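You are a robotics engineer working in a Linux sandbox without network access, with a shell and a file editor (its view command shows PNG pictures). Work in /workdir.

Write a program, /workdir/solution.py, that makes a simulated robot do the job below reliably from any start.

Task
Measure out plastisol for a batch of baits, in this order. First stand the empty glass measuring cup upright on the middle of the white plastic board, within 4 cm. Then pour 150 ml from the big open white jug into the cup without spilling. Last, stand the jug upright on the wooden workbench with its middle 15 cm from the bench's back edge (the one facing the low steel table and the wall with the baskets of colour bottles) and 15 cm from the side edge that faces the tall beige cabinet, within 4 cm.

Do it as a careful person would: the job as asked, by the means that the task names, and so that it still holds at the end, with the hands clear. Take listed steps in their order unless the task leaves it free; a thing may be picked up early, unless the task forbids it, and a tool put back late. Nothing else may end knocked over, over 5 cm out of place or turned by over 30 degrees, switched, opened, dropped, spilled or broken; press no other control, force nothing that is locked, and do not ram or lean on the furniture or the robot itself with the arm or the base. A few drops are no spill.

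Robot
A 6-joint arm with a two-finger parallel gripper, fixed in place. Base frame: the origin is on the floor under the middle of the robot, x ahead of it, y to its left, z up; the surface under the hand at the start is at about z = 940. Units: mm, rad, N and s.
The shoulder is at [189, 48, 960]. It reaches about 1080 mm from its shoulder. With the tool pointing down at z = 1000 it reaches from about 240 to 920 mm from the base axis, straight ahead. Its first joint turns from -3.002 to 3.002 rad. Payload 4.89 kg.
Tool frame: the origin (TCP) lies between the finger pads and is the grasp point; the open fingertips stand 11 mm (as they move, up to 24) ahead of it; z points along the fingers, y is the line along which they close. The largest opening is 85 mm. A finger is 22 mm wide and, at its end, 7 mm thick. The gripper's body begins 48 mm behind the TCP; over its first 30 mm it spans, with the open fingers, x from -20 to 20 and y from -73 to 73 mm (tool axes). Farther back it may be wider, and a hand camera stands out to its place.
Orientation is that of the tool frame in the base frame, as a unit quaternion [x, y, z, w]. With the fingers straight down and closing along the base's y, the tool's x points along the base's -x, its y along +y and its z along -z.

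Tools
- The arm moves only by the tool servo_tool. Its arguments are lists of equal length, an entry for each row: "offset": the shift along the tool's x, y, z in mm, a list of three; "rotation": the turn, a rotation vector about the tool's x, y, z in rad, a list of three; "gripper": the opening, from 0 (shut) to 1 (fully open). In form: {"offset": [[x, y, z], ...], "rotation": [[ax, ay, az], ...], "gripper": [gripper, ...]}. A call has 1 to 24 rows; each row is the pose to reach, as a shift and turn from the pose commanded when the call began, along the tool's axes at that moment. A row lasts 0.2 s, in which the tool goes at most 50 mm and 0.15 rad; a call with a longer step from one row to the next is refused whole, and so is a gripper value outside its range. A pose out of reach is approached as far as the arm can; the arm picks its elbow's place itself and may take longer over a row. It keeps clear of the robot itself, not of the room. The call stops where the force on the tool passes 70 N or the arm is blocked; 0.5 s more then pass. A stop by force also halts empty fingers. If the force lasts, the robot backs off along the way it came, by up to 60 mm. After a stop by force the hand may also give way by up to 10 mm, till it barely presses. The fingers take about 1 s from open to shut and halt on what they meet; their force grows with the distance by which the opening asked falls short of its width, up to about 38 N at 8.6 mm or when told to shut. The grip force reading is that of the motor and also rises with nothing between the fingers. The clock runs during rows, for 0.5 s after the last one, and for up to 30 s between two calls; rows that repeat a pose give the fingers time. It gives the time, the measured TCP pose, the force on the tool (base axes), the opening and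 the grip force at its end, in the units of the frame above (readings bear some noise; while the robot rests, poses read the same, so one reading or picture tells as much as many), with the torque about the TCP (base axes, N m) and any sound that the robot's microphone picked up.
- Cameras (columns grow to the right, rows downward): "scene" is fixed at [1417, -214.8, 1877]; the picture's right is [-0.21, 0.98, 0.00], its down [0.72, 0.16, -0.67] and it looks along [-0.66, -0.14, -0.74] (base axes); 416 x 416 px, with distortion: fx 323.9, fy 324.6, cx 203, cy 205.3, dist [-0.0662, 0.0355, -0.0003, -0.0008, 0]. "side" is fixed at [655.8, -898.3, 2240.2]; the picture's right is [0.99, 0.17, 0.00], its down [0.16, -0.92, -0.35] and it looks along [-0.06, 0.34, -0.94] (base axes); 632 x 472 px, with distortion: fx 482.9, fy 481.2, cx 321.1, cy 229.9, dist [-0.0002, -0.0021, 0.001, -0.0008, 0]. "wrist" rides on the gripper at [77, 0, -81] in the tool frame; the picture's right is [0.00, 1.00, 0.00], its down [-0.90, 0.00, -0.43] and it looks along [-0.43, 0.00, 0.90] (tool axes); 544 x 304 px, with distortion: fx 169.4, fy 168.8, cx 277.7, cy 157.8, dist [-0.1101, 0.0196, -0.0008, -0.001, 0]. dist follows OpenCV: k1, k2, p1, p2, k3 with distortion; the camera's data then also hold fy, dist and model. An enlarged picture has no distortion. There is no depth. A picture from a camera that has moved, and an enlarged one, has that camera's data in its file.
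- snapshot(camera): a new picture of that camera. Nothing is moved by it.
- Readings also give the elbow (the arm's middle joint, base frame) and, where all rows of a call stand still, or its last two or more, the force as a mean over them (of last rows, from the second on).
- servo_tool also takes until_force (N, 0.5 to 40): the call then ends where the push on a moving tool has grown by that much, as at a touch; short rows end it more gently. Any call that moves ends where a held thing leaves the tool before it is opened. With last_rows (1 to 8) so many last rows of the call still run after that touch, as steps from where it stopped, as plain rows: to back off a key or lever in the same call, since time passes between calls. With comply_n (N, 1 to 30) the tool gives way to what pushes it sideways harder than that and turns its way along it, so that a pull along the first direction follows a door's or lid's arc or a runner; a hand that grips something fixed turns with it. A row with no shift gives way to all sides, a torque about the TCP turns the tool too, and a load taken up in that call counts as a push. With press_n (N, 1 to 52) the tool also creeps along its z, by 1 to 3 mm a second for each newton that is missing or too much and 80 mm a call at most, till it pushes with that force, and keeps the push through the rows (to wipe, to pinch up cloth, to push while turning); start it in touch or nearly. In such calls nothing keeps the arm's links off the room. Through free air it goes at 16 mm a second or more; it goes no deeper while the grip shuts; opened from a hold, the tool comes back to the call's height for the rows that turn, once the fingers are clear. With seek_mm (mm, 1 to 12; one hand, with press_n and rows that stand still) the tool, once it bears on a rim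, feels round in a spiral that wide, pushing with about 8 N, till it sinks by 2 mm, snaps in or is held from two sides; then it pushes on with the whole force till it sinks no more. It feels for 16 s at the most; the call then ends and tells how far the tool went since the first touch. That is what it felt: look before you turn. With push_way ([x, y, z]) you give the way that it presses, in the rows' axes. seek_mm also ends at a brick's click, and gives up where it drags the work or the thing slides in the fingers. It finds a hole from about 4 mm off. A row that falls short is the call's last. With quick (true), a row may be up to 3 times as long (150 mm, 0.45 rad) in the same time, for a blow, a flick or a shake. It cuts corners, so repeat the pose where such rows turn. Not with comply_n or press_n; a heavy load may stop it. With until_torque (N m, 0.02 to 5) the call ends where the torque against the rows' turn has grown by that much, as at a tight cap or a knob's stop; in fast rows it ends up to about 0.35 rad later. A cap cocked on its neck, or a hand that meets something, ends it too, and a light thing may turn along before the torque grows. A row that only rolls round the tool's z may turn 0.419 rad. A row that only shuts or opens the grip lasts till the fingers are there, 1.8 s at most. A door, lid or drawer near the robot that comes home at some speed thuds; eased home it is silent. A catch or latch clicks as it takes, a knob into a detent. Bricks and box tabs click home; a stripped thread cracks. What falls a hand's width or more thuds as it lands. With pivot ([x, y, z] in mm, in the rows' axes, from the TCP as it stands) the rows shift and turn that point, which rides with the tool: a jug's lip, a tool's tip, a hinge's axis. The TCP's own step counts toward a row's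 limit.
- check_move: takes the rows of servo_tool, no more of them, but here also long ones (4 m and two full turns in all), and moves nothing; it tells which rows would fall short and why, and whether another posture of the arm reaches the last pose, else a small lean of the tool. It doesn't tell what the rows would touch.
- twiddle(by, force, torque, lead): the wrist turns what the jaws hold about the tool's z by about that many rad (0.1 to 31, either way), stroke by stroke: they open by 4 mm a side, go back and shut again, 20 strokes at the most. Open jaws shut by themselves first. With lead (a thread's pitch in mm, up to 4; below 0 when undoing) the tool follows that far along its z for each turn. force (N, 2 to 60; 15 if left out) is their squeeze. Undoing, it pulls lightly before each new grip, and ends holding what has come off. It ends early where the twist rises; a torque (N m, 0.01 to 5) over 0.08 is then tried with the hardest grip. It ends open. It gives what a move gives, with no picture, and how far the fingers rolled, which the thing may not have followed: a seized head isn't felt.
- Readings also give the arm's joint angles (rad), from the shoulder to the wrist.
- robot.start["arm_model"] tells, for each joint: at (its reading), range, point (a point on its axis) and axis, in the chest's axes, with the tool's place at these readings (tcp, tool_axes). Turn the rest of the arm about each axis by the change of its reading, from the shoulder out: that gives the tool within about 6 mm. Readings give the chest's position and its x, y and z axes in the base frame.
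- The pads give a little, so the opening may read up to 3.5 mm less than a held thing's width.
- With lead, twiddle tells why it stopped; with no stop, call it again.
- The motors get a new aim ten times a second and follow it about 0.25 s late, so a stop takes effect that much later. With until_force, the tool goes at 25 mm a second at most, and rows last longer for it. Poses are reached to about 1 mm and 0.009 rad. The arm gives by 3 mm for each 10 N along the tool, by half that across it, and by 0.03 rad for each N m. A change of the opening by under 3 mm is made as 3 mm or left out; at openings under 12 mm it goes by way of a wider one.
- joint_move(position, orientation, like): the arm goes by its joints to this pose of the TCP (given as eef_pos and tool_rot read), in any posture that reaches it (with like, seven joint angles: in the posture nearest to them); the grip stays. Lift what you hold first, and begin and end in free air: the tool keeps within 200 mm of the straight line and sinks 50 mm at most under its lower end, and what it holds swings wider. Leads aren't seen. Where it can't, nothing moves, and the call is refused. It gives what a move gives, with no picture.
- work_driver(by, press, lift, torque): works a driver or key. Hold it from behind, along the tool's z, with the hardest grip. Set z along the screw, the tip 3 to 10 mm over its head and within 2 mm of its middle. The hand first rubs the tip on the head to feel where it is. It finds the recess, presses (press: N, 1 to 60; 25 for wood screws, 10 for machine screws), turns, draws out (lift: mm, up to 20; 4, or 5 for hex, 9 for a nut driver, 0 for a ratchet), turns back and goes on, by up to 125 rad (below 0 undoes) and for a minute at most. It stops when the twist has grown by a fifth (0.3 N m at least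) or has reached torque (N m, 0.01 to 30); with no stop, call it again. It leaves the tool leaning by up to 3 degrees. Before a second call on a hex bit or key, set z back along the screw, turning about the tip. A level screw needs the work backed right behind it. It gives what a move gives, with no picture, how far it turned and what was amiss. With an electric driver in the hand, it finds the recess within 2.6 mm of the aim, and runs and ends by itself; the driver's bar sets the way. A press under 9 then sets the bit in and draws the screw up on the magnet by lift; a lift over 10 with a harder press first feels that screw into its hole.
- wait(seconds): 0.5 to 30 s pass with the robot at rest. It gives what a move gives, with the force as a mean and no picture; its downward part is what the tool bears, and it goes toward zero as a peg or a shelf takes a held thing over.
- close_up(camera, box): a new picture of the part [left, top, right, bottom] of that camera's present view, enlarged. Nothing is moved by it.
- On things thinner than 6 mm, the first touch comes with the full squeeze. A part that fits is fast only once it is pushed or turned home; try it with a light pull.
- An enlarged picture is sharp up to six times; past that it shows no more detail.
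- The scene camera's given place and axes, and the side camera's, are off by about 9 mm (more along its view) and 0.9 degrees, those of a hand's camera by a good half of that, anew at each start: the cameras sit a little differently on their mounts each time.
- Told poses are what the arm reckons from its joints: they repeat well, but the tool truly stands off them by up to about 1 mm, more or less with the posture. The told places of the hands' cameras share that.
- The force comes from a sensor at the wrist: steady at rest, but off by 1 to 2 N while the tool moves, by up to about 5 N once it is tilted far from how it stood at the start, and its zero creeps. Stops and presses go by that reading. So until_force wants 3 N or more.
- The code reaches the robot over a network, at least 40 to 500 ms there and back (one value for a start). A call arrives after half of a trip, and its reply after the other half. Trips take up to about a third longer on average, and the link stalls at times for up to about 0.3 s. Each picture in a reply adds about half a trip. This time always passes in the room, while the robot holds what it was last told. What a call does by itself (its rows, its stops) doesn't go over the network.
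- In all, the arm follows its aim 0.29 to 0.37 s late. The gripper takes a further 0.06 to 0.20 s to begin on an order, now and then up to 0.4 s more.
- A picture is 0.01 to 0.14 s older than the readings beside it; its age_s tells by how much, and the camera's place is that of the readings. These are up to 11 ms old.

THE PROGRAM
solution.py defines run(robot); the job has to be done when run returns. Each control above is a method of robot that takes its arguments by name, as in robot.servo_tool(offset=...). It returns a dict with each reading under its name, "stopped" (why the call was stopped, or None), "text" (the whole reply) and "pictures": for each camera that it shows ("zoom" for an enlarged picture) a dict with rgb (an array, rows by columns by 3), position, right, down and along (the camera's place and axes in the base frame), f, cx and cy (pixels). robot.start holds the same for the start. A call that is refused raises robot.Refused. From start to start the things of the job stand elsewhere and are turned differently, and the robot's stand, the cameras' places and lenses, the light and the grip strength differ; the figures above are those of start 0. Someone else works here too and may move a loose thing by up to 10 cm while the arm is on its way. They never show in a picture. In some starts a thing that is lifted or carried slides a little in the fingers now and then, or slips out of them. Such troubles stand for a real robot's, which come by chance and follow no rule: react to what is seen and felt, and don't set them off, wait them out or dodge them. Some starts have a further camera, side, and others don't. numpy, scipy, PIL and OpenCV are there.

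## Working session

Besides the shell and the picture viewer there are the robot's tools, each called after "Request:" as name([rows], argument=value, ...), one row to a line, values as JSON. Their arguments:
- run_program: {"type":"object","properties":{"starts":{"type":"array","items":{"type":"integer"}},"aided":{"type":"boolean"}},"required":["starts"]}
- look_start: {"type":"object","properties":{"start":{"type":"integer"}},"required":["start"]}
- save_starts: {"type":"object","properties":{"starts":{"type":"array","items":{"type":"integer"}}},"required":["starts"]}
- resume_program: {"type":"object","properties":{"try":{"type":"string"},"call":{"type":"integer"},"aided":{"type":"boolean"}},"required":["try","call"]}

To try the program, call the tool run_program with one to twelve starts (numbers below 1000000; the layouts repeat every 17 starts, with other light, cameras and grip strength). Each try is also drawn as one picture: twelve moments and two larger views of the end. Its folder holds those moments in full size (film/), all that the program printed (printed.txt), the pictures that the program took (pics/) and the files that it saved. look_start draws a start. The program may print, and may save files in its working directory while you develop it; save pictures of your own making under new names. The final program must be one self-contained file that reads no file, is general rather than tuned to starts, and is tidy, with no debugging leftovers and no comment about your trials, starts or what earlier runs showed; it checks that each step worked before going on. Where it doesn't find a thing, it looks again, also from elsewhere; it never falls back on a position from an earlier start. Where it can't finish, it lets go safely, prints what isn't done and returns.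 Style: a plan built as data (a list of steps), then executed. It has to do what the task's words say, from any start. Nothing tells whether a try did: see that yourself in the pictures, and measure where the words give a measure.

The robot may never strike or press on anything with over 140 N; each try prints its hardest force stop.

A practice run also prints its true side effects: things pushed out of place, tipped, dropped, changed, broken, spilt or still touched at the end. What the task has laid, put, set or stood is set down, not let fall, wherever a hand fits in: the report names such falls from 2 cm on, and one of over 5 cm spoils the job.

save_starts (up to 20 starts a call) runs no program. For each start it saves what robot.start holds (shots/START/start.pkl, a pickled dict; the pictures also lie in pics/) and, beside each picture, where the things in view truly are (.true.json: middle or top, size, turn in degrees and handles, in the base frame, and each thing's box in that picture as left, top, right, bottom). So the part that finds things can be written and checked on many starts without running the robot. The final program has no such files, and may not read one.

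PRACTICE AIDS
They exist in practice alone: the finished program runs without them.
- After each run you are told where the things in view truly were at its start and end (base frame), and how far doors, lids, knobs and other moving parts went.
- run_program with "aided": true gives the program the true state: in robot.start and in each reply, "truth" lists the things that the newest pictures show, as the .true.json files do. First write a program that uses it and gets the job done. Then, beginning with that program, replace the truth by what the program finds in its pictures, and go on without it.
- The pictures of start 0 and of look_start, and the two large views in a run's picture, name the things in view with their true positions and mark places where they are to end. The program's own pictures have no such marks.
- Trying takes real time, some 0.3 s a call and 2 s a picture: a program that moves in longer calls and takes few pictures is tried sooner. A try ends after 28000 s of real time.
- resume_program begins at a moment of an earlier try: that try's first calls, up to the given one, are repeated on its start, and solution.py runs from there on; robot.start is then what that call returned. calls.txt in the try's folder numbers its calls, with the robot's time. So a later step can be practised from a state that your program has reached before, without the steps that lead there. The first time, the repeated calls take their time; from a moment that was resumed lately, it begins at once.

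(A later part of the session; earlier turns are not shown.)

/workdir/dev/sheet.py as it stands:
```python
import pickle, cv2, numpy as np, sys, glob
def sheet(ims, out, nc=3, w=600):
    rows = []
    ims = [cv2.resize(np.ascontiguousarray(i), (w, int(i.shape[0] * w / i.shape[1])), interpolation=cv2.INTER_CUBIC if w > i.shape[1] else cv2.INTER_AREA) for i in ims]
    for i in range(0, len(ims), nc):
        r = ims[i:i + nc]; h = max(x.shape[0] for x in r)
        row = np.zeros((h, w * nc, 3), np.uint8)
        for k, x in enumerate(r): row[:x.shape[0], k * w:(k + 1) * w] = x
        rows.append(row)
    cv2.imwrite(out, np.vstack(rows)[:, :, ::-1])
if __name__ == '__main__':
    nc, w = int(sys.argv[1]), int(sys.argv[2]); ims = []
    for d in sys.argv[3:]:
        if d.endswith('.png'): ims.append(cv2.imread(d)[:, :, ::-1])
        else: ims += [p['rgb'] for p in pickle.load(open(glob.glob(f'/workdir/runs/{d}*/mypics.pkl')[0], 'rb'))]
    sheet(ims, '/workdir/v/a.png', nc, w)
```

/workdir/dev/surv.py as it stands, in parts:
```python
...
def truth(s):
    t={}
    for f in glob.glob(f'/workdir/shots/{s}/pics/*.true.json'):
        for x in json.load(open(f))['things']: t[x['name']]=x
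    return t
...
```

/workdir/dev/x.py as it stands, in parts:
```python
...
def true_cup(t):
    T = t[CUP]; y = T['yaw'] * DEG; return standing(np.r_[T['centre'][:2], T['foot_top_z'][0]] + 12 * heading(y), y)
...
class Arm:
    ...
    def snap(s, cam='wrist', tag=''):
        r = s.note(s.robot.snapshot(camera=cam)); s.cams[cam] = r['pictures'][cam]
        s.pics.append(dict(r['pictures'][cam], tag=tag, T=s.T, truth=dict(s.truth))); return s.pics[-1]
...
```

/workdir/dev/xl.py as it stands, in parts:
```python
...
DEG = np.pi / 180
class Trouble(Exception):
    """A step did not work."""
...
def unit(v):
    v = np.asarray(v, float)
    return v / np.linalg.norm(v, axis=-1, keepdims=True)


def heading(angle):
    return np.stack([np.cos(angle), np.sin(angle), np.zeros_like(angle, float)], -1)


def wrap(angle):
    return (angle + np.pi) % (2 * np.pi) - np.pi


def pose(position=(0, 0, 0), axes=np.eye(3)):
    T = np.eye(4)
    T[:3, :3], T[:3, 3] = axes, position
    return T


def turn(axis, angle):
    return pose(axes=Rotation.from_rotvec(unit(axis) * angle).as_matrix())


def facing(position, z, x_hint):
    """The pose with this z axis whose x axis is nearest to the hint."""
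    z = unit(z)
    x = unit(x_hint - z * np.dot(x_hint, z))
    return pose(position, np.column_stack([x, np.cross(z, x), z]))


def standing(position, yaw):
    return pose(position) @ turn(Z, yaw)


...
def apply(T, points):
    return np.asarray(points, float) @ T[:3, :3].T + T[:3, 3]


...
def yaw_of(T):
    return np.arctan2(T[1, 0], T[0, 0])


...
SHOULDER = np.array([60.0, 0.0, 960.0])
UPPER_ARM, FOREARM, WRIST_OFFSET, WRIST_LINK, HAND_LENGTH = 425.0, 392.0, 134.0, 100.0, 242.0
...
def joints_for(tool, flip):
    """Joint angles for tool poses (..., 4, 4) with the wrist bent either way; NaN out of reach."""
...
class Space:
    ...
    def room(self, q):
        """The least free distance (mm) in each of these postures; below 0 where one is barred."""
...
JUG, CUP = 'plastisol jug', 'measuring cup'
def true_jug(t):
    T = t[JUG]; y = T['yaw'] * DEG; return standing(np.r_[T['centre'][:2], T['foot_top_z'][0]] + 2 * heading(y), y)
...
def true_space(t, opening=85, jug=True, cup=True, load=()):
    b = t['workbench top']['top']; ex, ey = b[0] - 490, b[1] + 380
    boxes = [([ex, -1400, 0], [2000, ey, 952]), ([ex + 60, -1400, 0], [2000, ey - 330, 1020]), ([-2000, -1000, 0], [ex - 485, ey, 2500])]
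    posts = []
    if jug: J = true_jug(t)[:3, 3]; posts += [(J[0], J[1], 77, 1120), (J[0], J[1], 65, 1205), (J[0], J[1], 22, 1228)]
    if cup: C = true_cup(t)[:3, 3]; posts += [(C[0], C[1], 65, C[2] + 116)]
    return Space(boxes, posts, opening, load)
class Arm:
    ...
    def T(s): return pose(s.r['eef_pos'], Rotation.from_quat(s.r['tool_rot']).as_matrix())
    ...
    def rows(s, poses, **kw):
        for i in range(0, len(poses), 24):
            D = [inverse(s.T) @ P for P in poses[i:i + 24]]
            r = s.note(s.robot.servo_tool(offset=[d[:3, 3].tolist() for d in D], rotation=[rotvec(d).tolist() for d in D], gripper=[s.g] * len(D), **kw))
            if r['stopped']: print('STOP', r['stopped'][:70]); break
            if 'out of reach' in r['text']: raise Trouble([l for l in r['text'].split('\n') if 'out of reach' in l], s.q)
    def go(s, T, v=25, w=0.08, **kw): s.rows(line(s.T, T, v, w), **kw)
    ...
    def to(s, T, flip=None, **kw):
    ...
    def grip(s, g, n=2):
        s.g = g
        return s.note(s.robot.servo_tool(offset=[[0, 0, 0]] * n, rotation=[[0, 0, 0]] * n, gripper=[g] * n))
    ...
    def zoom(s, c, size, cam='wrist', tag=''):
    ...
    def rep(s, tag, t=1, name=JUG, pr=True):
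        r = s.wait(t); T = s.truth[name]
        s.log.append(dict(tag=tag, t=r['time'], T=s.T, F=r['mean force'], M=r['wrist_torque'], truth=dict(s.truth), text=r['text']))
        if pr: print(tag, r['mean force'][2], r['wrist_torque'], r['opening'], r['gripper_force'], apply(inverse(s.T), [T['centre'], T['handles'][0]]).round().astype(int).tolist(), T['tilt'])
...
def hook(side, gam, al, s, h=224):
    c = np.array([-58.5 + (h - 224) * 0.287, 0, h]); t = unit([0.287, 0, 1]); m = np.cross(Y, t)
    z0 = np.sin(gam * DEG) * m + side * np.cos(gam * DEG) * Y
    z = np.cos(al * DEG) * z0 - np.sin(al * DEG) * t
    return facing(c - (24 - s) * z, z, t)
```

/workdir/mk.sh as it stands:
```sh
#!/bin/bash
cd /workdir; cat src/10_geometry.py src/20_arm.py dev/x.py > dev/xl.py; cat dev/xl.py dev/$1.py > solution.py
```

```bash
cd /workdir; cat > dev/e12.py <<'E'
def trial(a, *par):
    print('TRIAL', par)
    J = true_jug(a.truth); G = hook(*par)
    a.grip(0.3)
    a.to(J @ G @ pose([0, 0, -45])); a.rep('pre')
    a.go(J @ G, v=4); a.rep('at'); a.grip(0); a.rep('shut'); a.zoom(apply(J, [-40, 0, 240]), 60)
    a.go(pose([0, 0, 50]) @ J @ G, v=10); a.rep('up')
    for th in (30, 50, 60, 70, 80, 88, 40, 0):
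        P = pose([60 + th, -th * .7, 50]) @ J @ pose([-58, 0, 224]) @ turn(Y, th * DEG) @ pose([58, 0, -224])
        a.go(P @ G, w=0.04, v=10); a.rep(th, 2)
        if th == 88: a.rep(th, 30); a.zoom(apply(P, [-40, 0, 240]), 60); a.zoom(a.T[:3, 3], 150, 'scene')
    a.go(pose([0, 0, 25]) @ J @ G); a.go(pose([0, 0, -3]) @ J @ G, v=3, until_force=5); a.rep('down'); a.grip(0.3); a.go(a.T @ pose([0, 0, -45]), v=8); a.rep('off')
def main(a):
    trial(a, 1, 30, 0, 11, 232)
    trial(a, 1, 30, 0, 9, 226)
E
./mk.sh e12
```

```text
(no output)
```

Request:
run_program(starts=[11,5], aided=true)

```text
start 11: the program ran to its end; ended at 2 s after 1 calls; force stops 0; side effects: none; picture: runs/021_start11/film.png
truly, at the start (base frame, mm): measuring cup middle [320.0, -500.0, 998.0], turned 0.0 degrees; white board top [730.0, -372.0, 950.0], turned 0.0 degrees; plastisol jug middle [381.0, -339.0, 1084.0], turned -82.0 degrees; workbench top top [720.0, -630.0, 940.0], turned 0.0 degrees; brown stonefly middle [392.0, -700.0, 947.0], turned 170.0 degrees; black stonefly middle [351.0, -745.0, 947.0], turned 55.0 degrees; brown stonefly middle [434.0, -708.0, 947.0], turned 150.0 degrees
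truly, at the end (base frame, mm): measuring cup middle [320.0, -500.0, 998.0], turned 0.0 degrees; white board top [730.0, -372.0, 950.0], turned 0.0 degrees; plastisol jug middle [381.0, -339.0, 1084.0], turned -82.0 degrees; workbench top top [720.0, -630.0, 940.0], turned 0.0 degrees; brown stonefly middle [392.0, -700.0, 947.0], turned 170.0 degrees; black stonefly middle [351.0, -745.0, 947.0], turned 55.0 degrees; brown stonefly middle [434.0, -708.0, 947.0], turned 150.0 degrees
TRIAL (1, 30, 0, 11, 232)
TROUBLE Trouble('barred', [array([-2.19705055, -0.82604273,  2.26073178,  0.36153639,  0.29312906,
        0.72319063]), array([-2.19705055, -0.34181495,  2.55516978,  4.28179482, -0.29312906,
       -2.41840202])], array([-59.11516557, -59.11516557]))

start 5: the program ran to its end; ended at 2 s after 1 calls; force stops 0; side effects: none; picture: runs/021_start5/film.png
truly, at the start (base frame, mm): measuring cup middle [320.0, -550.0, 998.0], turned 0.0 degrees; white board top [730.0, -422.0, 950.0], turned 0.0 degrees; plastisol jug middle [349.0, -374.0, 1084.0], turned -93.0 degrees; workbench top top [720.0, -680.0, 940.0], turned 0.0 degrees
truly, at the end (base frame, mm): measuring cup middle [320.0, -550.0, 998.0], turned 0.0 degrees; white board top [730.0, -422.0, 950.0], turned 0.0 degrees; plastisol jug middle [349.0, -374.0, 1084.0], turned -93.0 degrees; workbench top top [720.0, -680.0, 940.0], turned 0.0 degrees
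TRIAL (1, 30, 0, 11, 232)
TROUBLE Trouble('barred', [array([-2.25978498, -0.98975444,  2.33352199,  0.59418045,  0.18957243,
        1.05580112]), array([-2.25978498, -0.38216729,  2.51558237,  4.52542063, -0.18957243,
       -2.08579154])], array([-77.9354954, -77.9354954]))
```

```bash
cd /workdir/dev; cat > r1.py <<'E'
from xl import *
from surv import truth
def best(sp,T):
    return [sp.room(joints_for(np.array(T),f)).min() for f in (1,-1)]
for s in range(17):
    t=truth(s); J=true_jug(t); sp=true_space(t,25,jug=False,cup=False); o=[]
    for side in (1,-1):
        for al in (0,20):
            G=hook(side,30,al,11,232); o.append(np.round(best(sp,[J@G,J@G@pose([0,0,-45]),pose([0,0,30])@J@G])).astype(int).tolist())
    b=t['workbench top']['top']; print(s,J[:2,3].round(),t[JUG]['yaw'],(b[0]-490,b[1]+380),t[CUP]['centre'][:2],t[CUP]['yaw'],o)
print('goal')
for e in ([180,-200],[180,-250],[180,-300],[230,-200],[280,-200],[280,-300]):
    t={'workbench top':{'top':[e[0]+490,e[1]-380]}}; sp=true_space(t,25,jug=False,cup=False)
    for side in (1,-1):
        G=hook(side,30,0,11,232); o=''
        for yaw in range(-180,180,10):
            J=standing([e[0]+150,e[1]-150,940],yaw*DEG); r=best(sp,[J@G,J@G@pose([0,0,-45]),pose([0,0,30])@J@G]); o+='.+-#'[(r[0]>10)+2*(r[1]>10)]
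        p=''
        for yaw in range(-180,180,10):
            r=best(sp,[standing([e[0]+500,e[1]-122,1100+max(0,100-th)*2],yaw*DEG)@turn(Y,th*DEG)@pose([-19,0,-288])@G for th in (60,75,90,105,120,130)]); p+='.+-#'[(r[0]>10)+2*(r[1]>10)]
        print(e,'%2d'%side,o,' ',p)
E
python r1.py
```

```text
0 [ 263. -314.] 4.0 (180.0, -250.0) [270.0, -500.0] 0.0 [[32, 35], [38, 33], [-999, -999], [-999, -999]]
1 [ 402. -327.] -15.0 (230.0, -250.0) [320.0, -500.0] 0.0 [[42, 57], [49, 69], [-2, 41], [-46, 29]]
2 [ 389. -324.] 7.0 (280.0, -250.0) [370.0, -500.0] 0.0 [[77, 44], [72, 56], [-999, -999], [-5, 49]]
3 [ 396. -376.] 7.0 (280.0, -300.0) [370.0, -550.0] 0.0 [[95, 44], [91, 52], [-30, 27], [51, 53]]
4 [ 364. -327.] -77.0 (280.0, -250.0) [370.0, -500.0] 0.0 [[-96, -96], [-23, -24], [-65, -104], [-29, -87]]
5 [ 349. -376.] -93.0 (230.0, -300.0) [320.0, -550.0] 0.0 [[-78, -78], [-4, -56], [-57, -101], [-28, -84]]
6 [ 409. -336.] 3.0 (230.0, -250.0) [320.0, -500.0] 0.0 [[79, 38], [74, 62], [-38, 49], [46, 56]]
7 [ 289. -285.] 17.0 (180.0, -200.0) [270.0, -450.0] 0.0 [[54, 27], [56, 21], [-999, -999], [-999, -999]]
8 [ 476. -336.] 12.0 (280.0, -250.0) [370.0, -500.0] 0.0 [[101, 26], [103, 59], [-9, 70], [57, 52]]
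9 [ 368. -280.] 165.0 (180.0, -200.0) [270.0, -450.0] 0.0 [[-75, -95], [-45, -88], [46, 15], [67, -8]]
10 [ 463. -325.] 4.0 (280.0, -250.0) [370.0, -500.0] 0.0 [[100, 34], [92, 67], [-11, 73], [19, 51]]
11 [ 381. -341.] -82.0 (230.0, -250.0) [320.0, -500.0] 0.0 [[-59, -59], [11, -58], [-57, -102], [-29, -82]]
12 [ 371. -292.] -2.0 (180.0, -200.0) [270.0, -450.0] 0.0 [[48, 43], [52, 61], [-999, -999], [-16, 60]]
13 [ 395. -294.] -98.0 (230.0, -200.0) [320.0, -450.0] 0.0 [[-999, -999], [-73, -7], [-57, -90], [-25, -75]]
14 [ 263. -323.] -10.0 (180.0, -250.0) [270.0, -500.0] 0.0 [[12, 17], [23, 26], [-999, -999], [-999, -999]]
15 [ 424. -343.] 83.0 (280.0, -250.0) [370.0, -500.0] 0.0 [[-999, -999], [-999, -999], [42, -45], [47, 54]]
16 [ 388. -345.] -94.0 (230.0, -250.0) [296.0, -515.0] 0.0 [[-106, -24], [-12, -15], [-57, -97], [-26, -84]]
goal
[180, -200]  1 ....+--.........######+.............   ....#####+++........................
[180, -200] -1 ................-.........+++++++##-   ......................#####+++++....
[180, -250]  1 ...+#---.......#######..............   ...+#####+++........................
[180, -250] -1 ...............---........++++++.-..   ......................####+++++.....
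[180, -300]  1 ...+##--.......#####-...............   ...+####+++.........................
[180, -300] -1 ...............---.......+++++......   .....................-####+++++.....
[230, -200]  1 ....+#--......#########.............   ....+####+++........................
[230, -200] -1 ................---......++++++++.--   ......................-###++++++....
[280, -200]  1 ....++#----###########-.............   ....++###++++.......................
[280, -200] -1 ................------#+++++++++....   .......................###+++++.....
[280, -300]  1 ...++##----+#######-................   ...+++##++++........................
[280, -300] -1 ...............--######+#+++++......   ......................+#++++++......
```

```bash
cd /workdir; cat >> dev/x.py <<'E'
def move_jug(a, P, yaw):
    J = true_jug(a.truth); K = standing(P, yaw); sp = true_space(a.truth, 60, jug=False)
    dy = wrap(yaw - yaw_of(J))
    path = [standing(J[:3, 3] + (K[:3, 3] - J[:3, 3]) * u + 20 * Z, yaw_of(J) + dy * u) for u in np.linspace(0, 1, 24)]
    def score(G):
        q = joints_for(np.array(path) @ G, 1); return sp.room(q).min() - 100 * (np.abs(np.diff(q, axis=0)).max() > 1)
    G = max([facing([0, 0, 288], -Z, s * X) for s in (1, -1)], key=score)
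    a.grip(0.7); a.to(pose([0, 0, 50]) @ J @ G, 1); a.go(J @ G, v=10); a.grip(0); a.go(path[0] @ G, v=8)
    for p in path[8::5]: a.go(p @ G)
    a.go(pose([0, 0, -3]) @ K @ G, v=3, until_force=5); a.grip(0.7); a.go(pose([0, 0, 60]) @ K @ G)
E
cat > dev/e12.py <<'E'
def trial(a, *par):
    print('TRIAL', par)
    J = true_jug(a.truth); G = hook(*par)
    a.grip(0.3)
    a.to(J @ G @ pose([0, 0, -45]), 1); a.rep('pre')
    a.go(J @ G, v=4); a.rep('at'); a.grip(0); a.rep('shut'); a.zoom(apply(J, [-40, 0, 240]), 60)
    a.go(pose([0, 0, 50]) @ J @ G, v=10); a.rep('up')
    for th in (30, 50, 60, 70, 80, 88, 40, 0):
        P = pose([th * .5, 0, 70]) @ J @ pose([-58, 0, 224]) @ turn(Z, -th * .8 * DEG) @ turn(Y, th * DEG) @ pose([58, 0, -224])
        a.go(P @ G, w=0.04, v=10); a.rep(th, 2)
        if th == 88: a.rep(th, 30); a.zoom(apply(P, [-40, 0, 240]), 60); a.zoom(a.T[:3, 3], 150, 'scene')
    a.go(pose([0, 0, 25]) @ J @ G); a.go(pose([0, 0, -3]) @ J @ G, v=3, until_force=5); a.rep('down'); a.grip(0.3); a.go(a.T @ pose([0, 0, -45]), v=8); a.rep('off')
def main(a):
    move_jug(a, true_jug(a.truth)[:3, 3] * [0, 1, 1] + [470, 0, 0], 0 * DEG)
    trial(a, 1, 30, 0, 11, 232)
    trial(a, 1, 30, 0, 9, 226)
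E
./mk.sh e12
```

```text
(no output)
```

Request:
run_program(starts=[11,5], aided=true)

```text
start 11: the program ran to its end; ended at 264 s after 89 calls; force stops 0; side effects: none; picture: runs/022_start11/film.png
truly, at the start (base frame, mm): measuring cup middle [320.0, -500.0, 998.0], turned 0.0 degrees; white board top [730.0, -372.0, 950.0], turned 0.0 degrees; plastisol jug middle [381.0, -339.0, 1084.0], turned -82.0 degrees; workbench top top [720.0, -630.0, 940.0], turned 0.0 degrees; brown stonefly middle [392.0, -700.0, 947.0], turned 170.0 degrees; black stonefly middle [351.0, -745.0, 947.0], turned 55.0 degrees; brown stonefly middle [434.0, -708.0, 947.0], turned 150.0 degrees
truly, at the end (base frame, mm): measuring cup middle [320.0, -500.0, 998.0], turned 0.0 degrees; white board top [744.0, -372.0, 950.0], turned -1.0 degrees; plastisol jug middle [474.0, -318.0, 1084.0], turned -15.0 degrees; workbench top top [720.0, -630.0, 940.0], turned 0.0 degrees; brown stonefly middle [392.0, -700.0, 947.0], turned 170.0 degrees; lime stonefly middle [560.0, -645.0, 948.0]; brown stonefly middle [434.0, -708.0, 947.0], turned 150.0 degrees; lime stonefly middle [557.0, -676.0, 948.0]; plastic board middle [744.0, -372.0, 945.0], turned -1.0 degrees; black stonefly middle [351.0, -745.0, 947.0], turned 55.0 degrees; lime stonefly middle [557.0, -704.0, 948.0]
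STOP stopped in row 6: the force on the tool changed by as much as was aske
TRIAL (1, 30, 0, 11, 232)
pre -3.91 [0.47, -0.34, -0.24] 25.7 0.0 [[-64, 66, 95], [-7, -5, 56]] 4
at 0.41 [0.41, -0.36, -0.31] 27.3 0.1 [[-64, 61, 65], [-4, -11, 31]] 6
shut -3.73 [0.47, -0.34, -0.26] 0.0 15.0 [[-67, 59, 62], [-7, -13, 29]] 3
up -4.38 [0.55, -0.37, -0.29] 0.0 15.3 [[-113, 71, 66], [-54, -2, 33]] 3
30 -3.26 [0.27, -0.43, -0.27] 0.0 15.9 [[-87, 98, 99], [-74, 22, 35]] 3
50 -2.12 [0.09, -0.42, -0.37] 0.0 15.1 [[-52, 107, 109], [-67, 43, 35]] 3
60 0.98 [0.2, -0.49, -0.23] 0.0 15.1 [[-36, 109, 112], [-63, 50, 37]] 2
70 0.21 [0.08, -0.36, -0.24] 0.0 10.6 [[-17, 115, 111], [-52, 61, 35]] 0
80 0.19 [0.14, -0.49, -0.26] 0.0 11.0 [[3, 116, 109], [-40, 70, 33]] 1
88 3.19 [0.22, -0.55, -0.21] 0.0 10.9 [[20, 116, 106], [-28, 74, 30]] 2
88 2.01 [0.1, -0.49, -0.24] 0.0 15.3 [[19, 114, 106], [-31, 72, 31]] 2
40 -3.51 [0.22, -0.46, -0.32] 0.0 15.5 [[-70, 104, 112], [-69, 28, 47]] 0
0 -4.02 [0.48, -0.32, -0.22] 0.0 15.1 [[-135, 78, 75], [-71, 6, 48]] 0
down -4.45 [0.51, -0.35, -0.27] 0.0 15.6 [[-65, 61, 65], [-1, -11, 39]] 0
off -4.08 [0.45, -0.3, -0.27] 26.1 0.1 [[-63, 66, 110], [0, -4, 80]] 0
TRIAL (1, 30, 0, 9, 226)
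pre -3.94 [0.4, -0.39, -0.28] 26.1 0.0 [[-63, 66, 98], [0, 1, 60]] 0
at -0.21 [0.38, -0.44, -0.29] 26.1 0.2 [[-63, 66, 63], [1, -2, 28]] 0
shut -3.83 [0.38, -0.4, -0.3] 0.0 16.4 [[-63, 63, 64], [1, -6, 33]] 0
up -4.39 [0.45, -0.44, -0.32] 0.0 16.7 [[-110, 76, 71], [-47, 6, 39]] 0
30 -3.44 [0.2, -0.48, -0.3] 0.0 17.1 [[-80, 103, 104], [-62, 28, 43]] 0
50 -3.14 [0.1, -0.5, -0.28] 0.0 17.2 [[-42, 114, 112], [-52, 47, 39]] 0
60 -2.51 [0.07, -0.42, -0.25] 0.0 17.2 [[-24, 116, 113], [-45, 57, 37]] 0
70 0.83 [0.06, -0.62, -0.29] 0.0 16.6 [[-2, 120, 110], [-34, 68, 33]] 0
80 7.92 [-0.02, -0.58, -0.29] 0.0 16.7 [[19, 120, 109], [-20, 76, 30]] 0
88 17.4 [0.01, -0.8, -0.23] 0.0 16.6 [[36, 119, 106], [-7, 78, 27]] 1
88 16.39 [0.0, -0.74, -0.24] 0.0 16.4 [[37, 119, 106], [-8, 78, 28]] 0
40 -3.07 [0.13, -0.44, -0.3] 0.0 17.0 [[-59, 108, 114], [-55, 36, 44]] 0
0 -4.38 [0.41, -0.42, -0.29] 0.0 17.2 [[-129, 82, 76], [-66, 12, 44]] 0
down -4.23 [0.44, -0.43, -0.25] 0.0 16.7 [[-58, 65, 67], [5, -4, 34]] 0
off -3.94 [0.37, -0.37, -0.33] 26.1 0.1 [[-58, 66, 112], [6, -1, 78]] 0

start 5: the program ran to its end; ended at 162 s after 64 calls; force stops 0; side effects: jug is still touched; picture: runs/022_start5/film.png
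truly, at the start (base frame, mm): measuring cup middle [320.0, -550.0, 998.0], turned 0.0 degrees; white board top [730.0, -422.0, 950.0], turned 0.0 degrees; plastisol jug middle [349.0, -374.0, 1084.0], turned -93.0 degrees; workbench top top [720.0, -680.0, 940.0], turned 0.0 degrees
truly, at the end (base frame, mm): measuring cup middle [320.0, -550.0, 998.0], turned 0.0 degrees; white board top [746.0, -425.0, 950.0], turned -1.0 degrees; plastisol jug middle [457.0, -354.0, 1135.0], turned -83.0 degrees; workbench top top [720.0, -680.0, 940.0], turned 0.0 degrees; plastic board middle [746.0, -425.0, 945.0], turned -1.0 degrees
STOP stopped in row 6: the force on the tool changed by as much as was aske
TRIAL (1, 30, 0, 11, 232)
pre 2.22 [-0.37, 0.28, 0.19] 25.5 0.1 [[-70, 67, 96], [-6, 0, 58]] 0
at 5.32 [-0.38, 0.25, 0.15] 25.5 0.1 [[-70, 67, 58], [-5, 0, 22]] 0
shut 4.55 [-0.42, 0.1, 0.27] 16.8 23.1 [[-70, 66, 57], [-5, -1, 22]] 0
up -2.83 [-0.46, 0.6, 0.1] 16.8 23.4 [[-70, 65, 56], [-5, -1, 22]] 2
30 -3.07 [-0.43, 0.29, 0.0] 16.8 22.4 [[-70, 66, 57], [-5, -1, 23]] 31
50 -3.96 [-0.36, 0.37, 0.02] 17.1 22.8 [[-34, 87, 75], [-2, 2, 33]] 29
60 -3.68 [-0.44, 0.47, -0.03] 17.7 23.1 [[-20, 90, 79], [2, 3, 35]] 31
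70 -3.84 [-0.38, 0.48, 0.0] 17.7 22.6 [[-1, 92, 82], [6, 4, 38]] 31
STOP stopped in row 5: the held thing left the tool; the commanded pose is 
80 1.62 [-0.16, 0.25, -0.01] 0.0 17.8 [[11, 102, 112], [-4, 7, 87]] 20
88 1.35 [-0.17, 0.24, -0.03] 0.0 19.1 [[29, 100, 107], [-6, 10, 82]] 20
88 1.31 [-0.18, 0.24, -0.02] 0.0 18.5 [[29, 100, 107], [-6, 10, 81]] 20
40 2.51 [-0.23, 0.36, 0.09] 0.0 18.6 [[-60, 112, 99], [-59, 15, 76]] 3
0 2.35 [-0.37, 0.31, 0.23] 0.0 18.5 [[-134, 81, 57], [-65, 14, 78]] 3
STOP stopped in row 3: the force on the tool changed by as much as was aske
down 2.25 [-0.37, 0.3, 0.18] 0.0 18.4 [[-88, 72, 51], [-19, 5, 73]] 3
off 2.14 [-0.33, 0.3, 0.18] 26.1 0.1 [[-86, 81, 92], [-17, 11, 107]] 3
TRIAL (1, 30, 0, 9, 226)
pre 0.49 [-0.05, 0.19, -0.1] 26.1 0.1 [[-59, 65, 97], [3, 0, 55]] 3
at 5.06 [-0.1, 0.28, -0.12] 25.5 0.1 [[-58, 68, 66], [6, 3, 22]] 4
shut 3.81 [-0.04, 0.19, -0.13] 16.8 23.5 [[-56, 64, 65], [6, -1, 23]] 3
up -4.34 [0.18, 0.51, -0.15] 16.5 22.6 [[-59, 63, 63], [5, 0, 23]] 2
TROUBLE Trouble(['out of reach, approached as far as the arm can: row 17 (row 17: joint 6 at its end (1 is at the shoulder); short by 4.0 mm and 0.052 rad)'], array([-1.504, -0.412,  2.231,  2.559,  0.48 ,  3.056]))
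```

```bash
cd /workdir/dev; cat > r2.py <<'E'
from xl import *
from surv import truth
t=truth(11); sp=true_space(t,25,jug=False,cup=False)
for al in (0,20):
  G=hook(1,30,al,11,232)
  for P in ([380,-340,1230],[520,-340,1250],[650,-320,1200]):
    print(al,P)
    for th in (0,20,40,60,80,100,120):
        o=''
        for f in (1,-1):
          for yaw in range(-160,90,10):
            q=joints_for(standing(P,yaw*DEG)@turn(Y,th*DEG)@pose([58,0,-224])@G,f); r=sp.room(q)[0]
            o+='.' if r<10 else 's' if abs(q[4])<.2 else '%d'%int((q[5]+3.15)/.63)
          o+='  '
        print('%3d'%th,o)
E
python r2.py
```

```text
0 [380, -340, 1230]
  0 .0000...ss655555555555...  ..555554s.100000000000...  
 20 .11000.987766666666655...  ..655554..211111111100...  
 40 211110.9887777766666666..  .666655..3222221111111...  
 60 221110.99888777777777666.  776665..4333222222222....  
 80 222110..98888888777777777  77766..4433333332222.....  
100 322110..99988888888887777  8776..544443333333.......  
120 332110..99999998888888888  887..554444444433........  
0 [520, -340, 1250]
  0 ..0000....9s665555.......  ...55555544.110000000....  
 20 .1110000..98766666.......  ...6555554..2111111......  
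 40 22111100..9877777........  ..6666555..3222221.......  
 60 22211110..9888777........  77766665..433322.........  
 80 32222110..98888..........  877776...443333..........  
100 33222110..9998...........  887776..544443...........  
120 33332210..999............  88887..5544444...........  
0 [650, -320, 1200]
  0 ...00000....ss655........  ....55555544ss1000.......  
 20 ..1110000..987766........  ....65555544.2211........  
 40 .211111100.988777........  ...66666554.332..........  
 60 .222211100.98887.........  777766665..433...........  
 80 .322221110.9988..........  88777766..44.............  
100 3333222110.999...........  8888777..544.............  
120 4333322110..9............  8888877.6544.............  
20 [380, -340, 1230]
  0 1000..988776666655555555.  ..55544...21111100000....  
 20 11100.9887777666666665555  665554...322211111111....  
 40 11100.9888777777766666666  6665...3332222222111.....  
 60 21100.9988887777777776666  766...4433332222222......  
 80 2210..998888888877777....  766..4443333333332.......  
100 2210.99988888888888......  77..444433333333.........  
120 33s.9999999998888........  88ss444444444433.........  
20 [520, -340, 1250]
  0 .1000...9887766665.......  ...555544..2211111.......  
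 20 111100..988877766........  .666555...332221.........  
 40 2111100.98887777.........  766665...43322...........  
 60 2211100.998888...........  77666..444333............  
 80 2222110.99888............  77776.5444333............  
100 332210.99988.............  88776.5444333............  
120 3333s.999999.............  8888ss44444444...........  
20 [650, -320, 1200]
  0 .11000...99887766........  ...55555444..221.........  
 20 21111000.9988777.........  ..6665555..33............  
 40 22111100.998887..........  7766665...43.............  
 60 22221110.99888...........  777766...44..............  
 80 32222110.998.............  877776..544..............  
100 33332210.99..............  888777.5444..............  
120 333333s.999..............  888888.s4444.............  
```

```bash
cd /workdir; cat > dev/e12.py <<'E'
def trial(a, side, gam, al, e, h):
    print('TRIAL', gam, al, e, h)
    J = true_jug(a.truth); G = hook(side, gam, al, e, h); G0 = hook(side, 65, al, e, h)
    if a.truth[JUG]['tilt'] > 1: raise Trouble('tilted')
    a.grip(0.3)
    a.to(J @ G0 @ pose([0, 0, -40]), 1)
    a.go(J @ G0 @ pose([0, 0, -6]), v=4); a.grip(19 / 85); a.go(J @ G0, v=3); a.rep('in')
    a.rows([J @ hook(side, g, al, e, h) for g in np.linspace(65, gam, 16)[1:]]); a.rep('at'); a.grip(0); a.rep('shut'); a.zoom(apply(J, [-40, 0, 240]), 50)
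    a.go(pose([0, 0, 50]) @ J @ G, v=10); a.rep('up')
    for th in (30, 50, 60, 70, 80, 88, 40, 0):
        P = pose([th * .7, 0, 70]) @ J @ pose([-58, 0, 224]) @ turn(Y, th * DEG) @ pose([58, 0, -224])
        a.go(P @ G, w=0.04, v=10); a.rep(th, 2)
        if a.r['opening'] < 5: raise Trouble('lost')
        if th == 88: a.rep(th, 30); a.zoom(apply(P, [-40, 0, 240]), 50); a.zoom(a.T[:3, 3], 150, 'scene')
    a.go(pose([0, 0, 25]) @ J @ G); a.go(pose([0, 0, -3]) @ J @ G, v=3, until_force=5); a.rep('down'); a.grip(0.3); a.go(a.T @ pose([0, 0, -45]), v=8); a.rep('off')
def main(a):
    move_jug(a, true_jug(a.truth)[:3, 3] * [0, 1, 1] + [430, 0, 0], 10 * DEG)
    trial(a, 1, 30, 20, 13, 234)
    trial(a, 1, 30, 0, 10, 232)
E
./mk.sh e12
```

```text
(no output)
```

Request:
run_program(starts=[11,5], aided=true)

```text
start 11: the program ran to its end; ended at 80 s after 37 calls; force stops 0; side effects: jug is still touched; picture: runs/023_start11/film.png
truly, at the start (base frame, mm): measuring cup middle [320.0, -500.0, 998.0], turned 0.0 degrees; white board top [730.0, -372.0, 950.0], turned 0.0 degrees; plastisol jug middle [381.0, -339.0, 1084.0], turned -82.0 degrees; workbench top top [720.0, -630.0, 940.0], turned 0.0 degrees; brown stonefly middle [392.0, -700.0, 947.0], turned 170.0 degrees; black stonefly middle [351.0, -745.0, 947.0], turned 55.0 degrees; brown stonefly middle [434.0, -708.0, 947.0], turned 150.0 degrees
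truly, at the end (base frame, mm): measuring cup middle [320.0, -500.0, 998.0], turned 0.0 degrees; white board top [730.0, -372.0, 950.0], turned 0.0 degrees; plastisol jug middle [427.0, -335.0, 1112.0], turned -30.0 degrees; workbench top top [720.0, -630.0, 940.0], turned 0.0 degrees; plastic board middle [730.0, -372.0, 945.0], turned 0.0 degrees; lime stonefly middle [560.0, -645.0, 948.0]
STOP stopped in row 8: the force on the tool changed by as much as was aske
TRIAL 30 20 13 234
in -2.41 [0.08, -0.44, -0.33] 19.5 0.1 [[-43, 32, 100], [-8, 0, 14]] 0
at 0.31 [0.32, -0.23, -0.23] 19.1 0.1 [[-54, 67, 75], [-7, 0, 18]] 0
shut -0.16 [0.26, -0.38, -0.18] 16.8 20.3 [[-54, 65, 75], [-7, -1, 18]] 0
up -9.74 [0.31, 0.06, -0.19] 17.9 20.5 [[-66, 61, 82], [-13, 0, 23]] 9
30 -9.21 [0.23, -0.22, -0.14] 17.9 20.6 [[-51, 64, 94], [-13, 1, 27]] 26
50 -9.1 [0.19, 0.08, 0.0] 17.2 21.1 [[-7, 93, 86], [-6, 6, 39]] 21
60 -8.76 [0.16, -0.01, -0.06] 17.2 20.9 [[2, 97, 82], [-2, 6, 41]] 24
TROUBLE Trouble(['out of reach, approached as far as the arm can: row 5 (row 5: joint 3 at its end (1 is at the shoulder); short by 3.0 mm and 0.035 rad)'], array([-1.033,  0.922,  0.019, -0.099,  1.55 ,  1.662]))

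start 5: the program ran to its end; ended at 66 s after 34 calls; force stops 0; side effects: jug tipped; jug is still touched; picture: runs/023_start5/film.png
truly, at the start (base frame, mm): measuring cup middle [320.0, -550.0, 998.0], turned 0.0 degrees; white board top [730.0, -422.0, 950.0], turned 0.0 degrees; plastisol jug middle [349.0, -374.0, 1084.0], turned -93.0 degrees; workbench top top [720.0, -680.0, 940.0], turned 0.0 degrees
truly, at the end (base frame, mm): measuring cup middle [320.0, -550.0, 998.0], turned 0.0 degrees; white board top [730.0, -422.0, 950.0], turned 0.0 degrees; plastisol jug middle [385.0, -386.0, 1136.0], turned 6.0 degrees; workbench top top [720.0, -680.0, 940.0], turned 0.0 degrees; plastic board middle [730.0, -422.0, 945.0], turned 0.0 degrees; lime stonefly middle [560.0, -695.0, 948.0]
STOP stopped in row 8: the force on the tool changed by as much as was aske
TRIAL 30 20 13 234
in 1.2 [-0.16, 0.28, 0.1] 19.2 0.1 [[-44, 33, 100], [-8, 0, 14]] 0
at 5.36 [-0.34, 0.11, 0.06] 19.2 1.0 [[-53, 66, 76], [-7, 0, 17]] 0
shut 4.35 [-0.43, -0.11, 0.08] 17.1 22.5 [[-54, 65, 75], [-6, -1, 18]] 0
up -3.61 [-0.38, 0.41, 0.04] 16.8 22.3 [[-55, 63, 75], [-6, -2, 18]] 2
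30 -3.91 [-0.29, -0.08, 0.05] 16.8 22.6 [[-55, 65, 75], [-6, -1, 17]] 32
TROUBLE Trouble(['out of reach, approached as far as the arm can: row 9 (row 9: joint 3 at its end (1 is at the shoulder); short by 4.0 mm and 0.052 rad)'], array([-1.148,  0.894,  0.021, -0.037,  1.45 ,  1.306]))
```

```bash
cd /workdir; python dev/sheet.py 2 800 023_start11 023_start5; pip list 2>/dev/null | head -60
```

```text
(no output)
```

View /workdir/v/a.png

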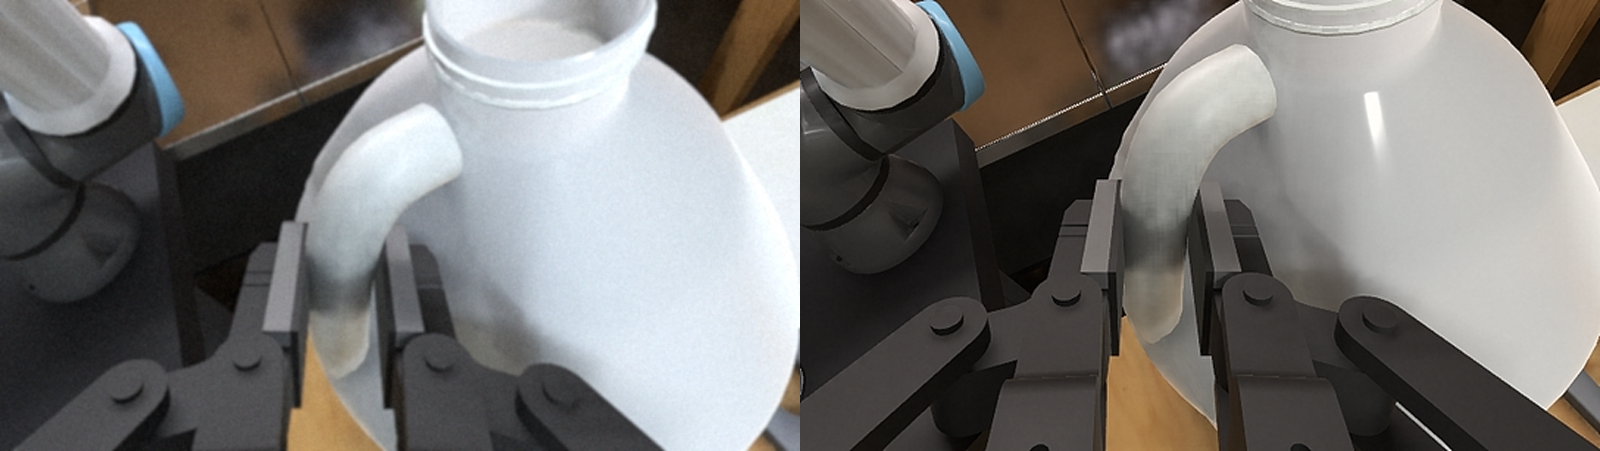

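```bash
cd /workdir; cat >> dev/x.py <<'E'
def along(lam=17, r=70, h=194):
    z = np.array([-np.sin(lam * DEG), 0, -np.cos(lam * DEG)])
    return facing(np.array([-r, 0, h]) - 24 * z, z, -X)
E
./mk.sh e12; cd dev; cat > r3.py <<'E'
from xl import *
from surv import truth
G=along()
def row(sp,f):
    o=''
    for fl in (1,-1):
        for yaw in range(0,360,10):
            q=joints_for(f(yaw*DEG)@G,fl); r=sp.room(q)[0]
            o+='.' if r<10 else 's' if abs(q[4])<.2 else '%d'%int((q[5]+3.15)/.63)
        o+='  '
    return o
print('    0        90       180      270')
for s in range(17):
    t=truth(s); J=true_jug(t); sp=true_space(t,25,jug=False,cup=False); q=joints_for(J@G,1)
    print(s,t[JUG]['yaw'],q.round(2),sp.room(q).round(),end='\n')
for s in (7,3):
    t=truth(s); sp=true_space(t,25,jug=False,cup=False); B=np.array(t['white board']['top']); print(B)
    for th in (0,20,40,60,80,100,110,120,130):
        print('%3d'%th,row(sp,lambda yaw:standing(B+[0,0,170+max(0,100-th)*2],yaw)@turn(Y,th*DEG)@pose([-19,0,-288])))
    print('goal',row(sp,lambda yaw:standing(B+[-350,-28,-10],yaw)))
E
python r3.py
```

```text
    0        90       180      270
0 4.0 [-1.34 -0.33  1.82  1.44  1.86 -1.4 ] [47.]
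1 -15.0 [-1.04 -0.07  1.57  1.29  1.78 -0.75] [47.]
2 7.0 [-1.06 -0.1   1.63  1.41  1.84 -1.16] [42.]
3 7.0 [-1.1  -0.    1.54  1.43  1.85 -1.2 ] [42.]
4 -77.0 [-1.13 -0.12  1.61  1.19  1.51  0.21] [48.]
5 -93.0 [-1.21 -0.06  1.55  1.22  1.45  0.4 ] [50.]
6 3.0 [-1.03 -0.05  1.57  1.38  1.83 -1.07] [41.]
7 17.0 [-1.25 -0.35  1.85  1.48  1.87 -1.54] [52.]
8 12.0 [-0.92  0.07  1.45  1.4   1.84 -1.11] [41.]
9 165.0 [-1.08 -0.24  1.83  1.79  1.36  2.35] [59.]
10 4.0 [-0.93  0.04  1.48  1.36  1.82 -0.98] [42.]
11 -82.0 [-1.11 -0.07  1.56  1.21  1.48  0.31] [49.]
12 -2.0 [-1.06 -0.19  1.69  1.35  1.82 -1.  ] [42.]
13 -98.0 [-1.04 -0.14  1.63  1.26  1.39  0.65] [48.]
14 -10.0 [-1.35 -0.3   1.79  1.37  1.84 -1.16] [41.]
15 83.0 [-1.02 -0.03  1.65  1.85  1.75 -2.49] [48.]
16 -94.0 [-1.1  -0.06  1.56  1.24  1.42  0.52] [48.]
[ 680. -322.  950.]
  0 3333222111100...99888877766665555444  ....................................  
 20 .....22111100...999888777666........  ....................................  
 40 ........11000...99988877666.........  ....................................  
 60 ..........0.......99987655..........  ...........5555444444..1000.........  
 80 ...................00s.44...........  ...........4444555555ss999..........  
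100 ..................0.....3...........  ...0......44444555566778............  
110 ....................................  ....11223334444555566778............  
120 ....................................  .....2223334444555666777............  
130 ....................................  .......2333444455566677.............  
goal 3222111100...99888877766665555444333  ..7.................22111100...99...  
[ 780. -422.  950.]
  0 ....................................  ....................................  
 20 ................99..................  ....................................  
 40 ........11000...9998887.............  ....................................  
 60 ..........0.......99987.............  ....................................  
 80 ...................00...............  ..........444445555556s9............  
100 ..........9.........................  .........344444555566678............  
110 ....................................  ....12223344444555566777............  
120 ....................................  .....2223334444555666777............  
130 ....................................  ......22333444455566677.............  
goal 32222111000..99988877776665555444433  ......66555544443332222111000..9....  
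```

```bash
cd /workdir; cat >> dev/x.py <<'E'
def place_cup(a, yaw=-40):
    C = true_cup(a.truth); B = standing(a.truth['white board']['top'], yaw * DEG)
    o = heading(-110 * DEG); z = unit(-Z - 0.09 * o); G = facing(52 * o + 116 * Z + 12 * z, z, np.cross(o, Z))
    a.grip(0.45); a.to(C @ G @ pose([0, 0, -50]), 1); a.go(C @ G, v=10); a.grip(0); a.go(pose([0, 0, 50]) @ C @ G, v=10)
    a.go(pose([250, 0, 50]) @ C @ G); a.go(pose([0, 0, 25]) @ B @ G); a.go(pose([0, 0, -5]) @ B @ G, v=4, until_force=5); a.grip(0.4); a.go(a.T @ pose([0, 0, -60]))
def swing(P, th, G, pt):
    az = 4.0
    for _ in range(30):
        T = standing(P, az) @ turn(Y, th * DEG) @ pose(-np.asarray(pt, float)) @ G; c = T[:3, 3] - HAND_LENGTH * T[:3, 2] - SHOULDER
        az = np.arctan2(c[1], c[0]) - np.arcsin(134 / np.hypot(c[0], c[1])) - np.pi / 2
    return T
E
cat > dev/e13.py <<'E'
def trial(a, lam, r, h):
    print('TRIAL', lam, r, h)
    J = true_jug(a.truth); G = along(lam, r, h); G0 = along(8, r + 3, h)
    a.grip(0.35)
    a.to(J @ G0 @ pose([0, 0, -110]), 1)
    a.go(J @ G0 @ pose([0, 0, -20]), v=10); a.rep('pre'); a.go(J @ G0, v=2, until_force=4); a.rep('in')
    a.go(J @ G, v=1, w=0.01); a.rep('at'); a.grip(0); a.rep('shut'); a.zoom(a.T[:3, 3], 90, 'scene'); a.snap()
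    a.go(pose([0, 0, 50]) @ J @ G, v=10); a.rep('up')
    P = [470, -340, 1240]; last = None
    for th in (20, 40, 50, 60, 88, 20, 0):
        if last is None: a.go(swing(P, th, G, G[:3, 3]), w=0.06)
        else: a.rows([swing(P, u, G, G[:3, 3]) for u in np.linspace(last, th, 2 + abs(th - last) // 3)[1:]])
        last = th; a.rep(th, 2)
        if a.r['opening'] < 5: raise Trouble('lost')
        if th == 88: print(a.q); a.rep(th, 30); a.zoom(a.T[:3, 3], 150, 'scene'); a.snap()
    a.go(pose([0, 0, 25]) @ J @ G); a.go(pose([0, 0, -3]) @ J @ G, v=3, until_force=5); a.rep('down'); a.grip(0.35); a.go(J @ G0); a.go(a.T @ pose([0, 0, -110]), v=8); a.rep('off')
def main(a):
    trial(a, 17, 70, 196)
E
./mk.sh e13
```

```text
(no output)
```

Request:
run_program(starts=[11,5], aided=true)

```text
start 11: the program ran to its end; ended at 41 s after 18 calls; force stops 0; side effects: none; picture: runs/024_start11/film.png
truly, at the start (base frame, mm): measuring cup middle [320.0, -500.0, 998.0], turned 0.0 degrees; white board top [730.0, -372.0, 950.0], turned 0.0 degrees; plastisol jug middle [381.0, -339.0, 1084.0], turned -82.0 degrees; workbench top top [720.0, -630.0, 940.0], turned 0.0 degrees; brown stonefly middle [392.0, -700.0, 947.0], turned 170.0 degrees; black stonefly middle [351.0, -745.0, 947.0], turned 55.0 degrees; brown stonefly middle [434.0, -708.0, 947.0], turned 150.0 degrees
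truly, at the end (base frame, mm): measuring cup middle [320.0, -500.0, 998.0], turned 0.0 degrees; white board top [730.0, -372.0, 950.0], turned 0.0 degrees; plastisol jug middle [383.0, -351.0, 1084.0], turned -82.0 degrees; workbench top top [720.0, -630.0, 940.0], turned 0.0 degrees; plastic board middle [730.0, -372.0, 945.0], turned 0.0 degrees; lime stonefly middle [560.0, -645.0, 948.0]
TRIAL 17 70 196
pre -0.4 [0.03, -0.06, 0.0] 30.4 0.0 [[-78, 0, 85], [-11, 0, 12]] 0
in -0.24 [-0.05, -0.02, 0.0] 30.4 0.1 [[-77, 0, 65], [-11, 0, -8]] 0
at 10.55 [-0.42, -0.06, -0.01] 30.4 0.1 [[-88, -1, 57], [-12, 0, -6]] 0
shut 10.58 [-0.14, 0.0, -0.01] 15.2 20.8 [[-90, -1, 56], [-12, 1, -7]] 0
STOP stopped in row 5: the held thing left the tool; the commanded pose is 
up -0.72 [0.07, -0.08, -0.06] 0.0 15.7 [[-102, 0, 86], [-25, 0, 24]] 0
20 -1.29 [-0.06, -0.3, -0.17] 0.0 15.3 [[-163, -17, 73], [-105, -72, 14]] 0
TROUBLE Trouble('lost')

start 5: the program ran to its end; ended at 37 s after 18 calls; force stops 0; side effects: none; picture: runs/024_start5/film.png
truly, at the start (base frame, mm): measuring cup middle [320.0, -550.0, 998.0], turned 0.0 degrees; white board top [730.0, -422.0, 950.0], turned 0.0 degrees; plastisol jug middle [349.0, -374.0, 1084.0], turned -93.0 degrees; workbench top top [720.0, -680.0, 940.0], turned 0.0 degrees
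truly, at the end (base frame, mm): measuring cup middle [320.0, -550.0, 998.0], turned 0.0 degrees; white board top [730.0, -422.0, 950.0], turned 0.0 degrees; plastisol jug middle [348.0, -385.0, 1084.0], turned -92.0 degrees; workbench top top [720.0, -680.0, 940.0], turned 0.0 degrees; plastic board middle [730.0, -422.0, 945.0], turned 0.0 degrees
TRIAL 17 70 196
pre 0.13 [-0.1, 0.01, 0.0] 30.3 0.0 [[-77, 1, 86], [-10, 1, 12]] 0
in -0.13 [-0.09, -0.01, 0.0] 30.3 0.0 [[-78, 0, 66], [-11, 0, -8]] 0
at 11.03 [-0.52, 0.07, -0.01] 30.3 0.0 [[-89, 0, 57], [-12, 0, -6]] 0
shut 11.55 [-0.23, 0.04, -0.03] 14.7 22.7 [[-91, 0, 55], [-14, 0, -8]] 0
STOP stopped in row 5: the held thing left the tool; the commanded pose is 
up -0.5 [-0.08, 0.0, -0.03] 0.0 16.7 [[-101, -1, 87], [-24, -1, 26]] 0
20 0.56 [-0.15, 0.13, -0.07] 0.0 17.0 [[-198, 4, 47], [-133, -48, -7]] 0
TROUBLE Trouble('lost')
```

```bash
cd /workdir; python dev/sheet.py 4 500 024_start11 024_start5
```

```text
(no output)
```

View /workdir/v/a.png

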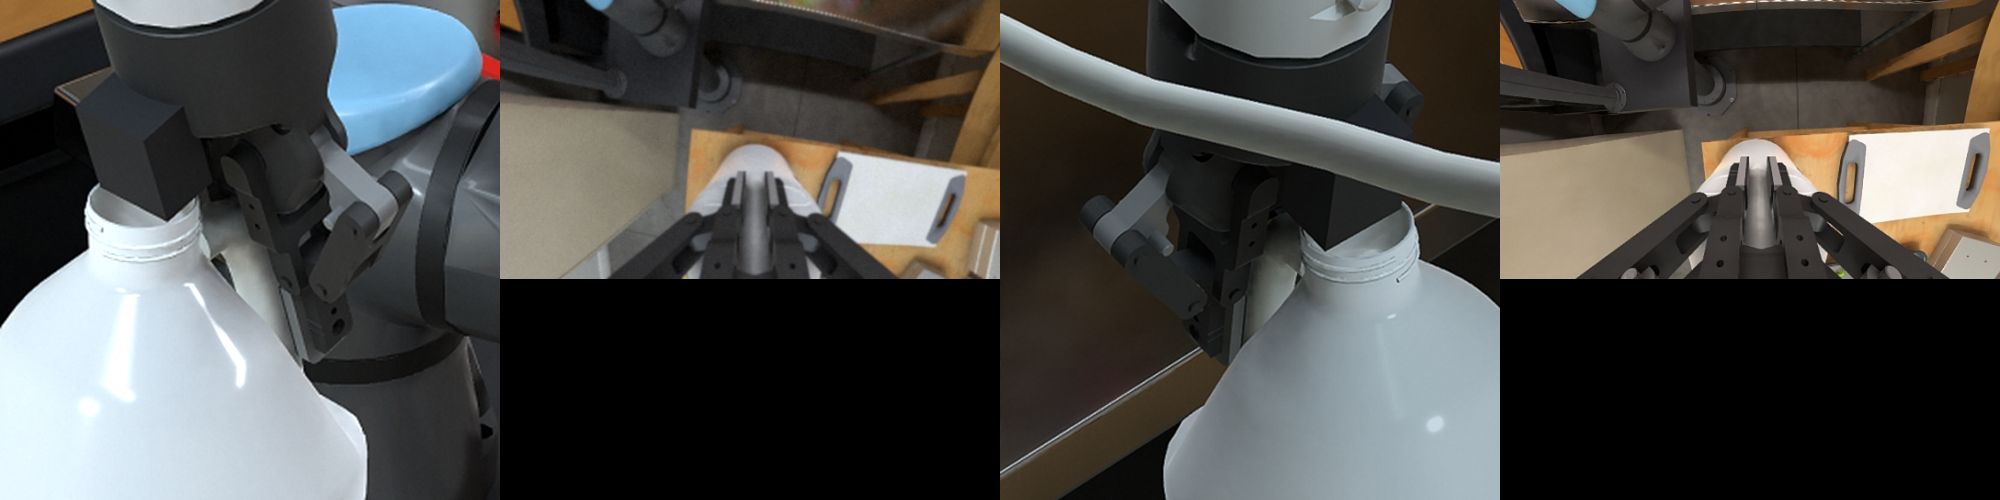

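```bash
cd /workdir; cat > dev/e14.py <<'E'
def main(a):
    a.grip(17 / 85)
    P = np.array([560, -400, 1330.]); v = unit(a.cams['scene']['position'] - P); z = unit(-Z + v * v[2])
    for x in (np.cross(v, z), -v):
        T = facing(P, z, x); a.to(T); a.zoom(apply(T, [0, 0, -65]), 110, 'scene')
E
./mk.sh e14
```

```text
(no output)
```

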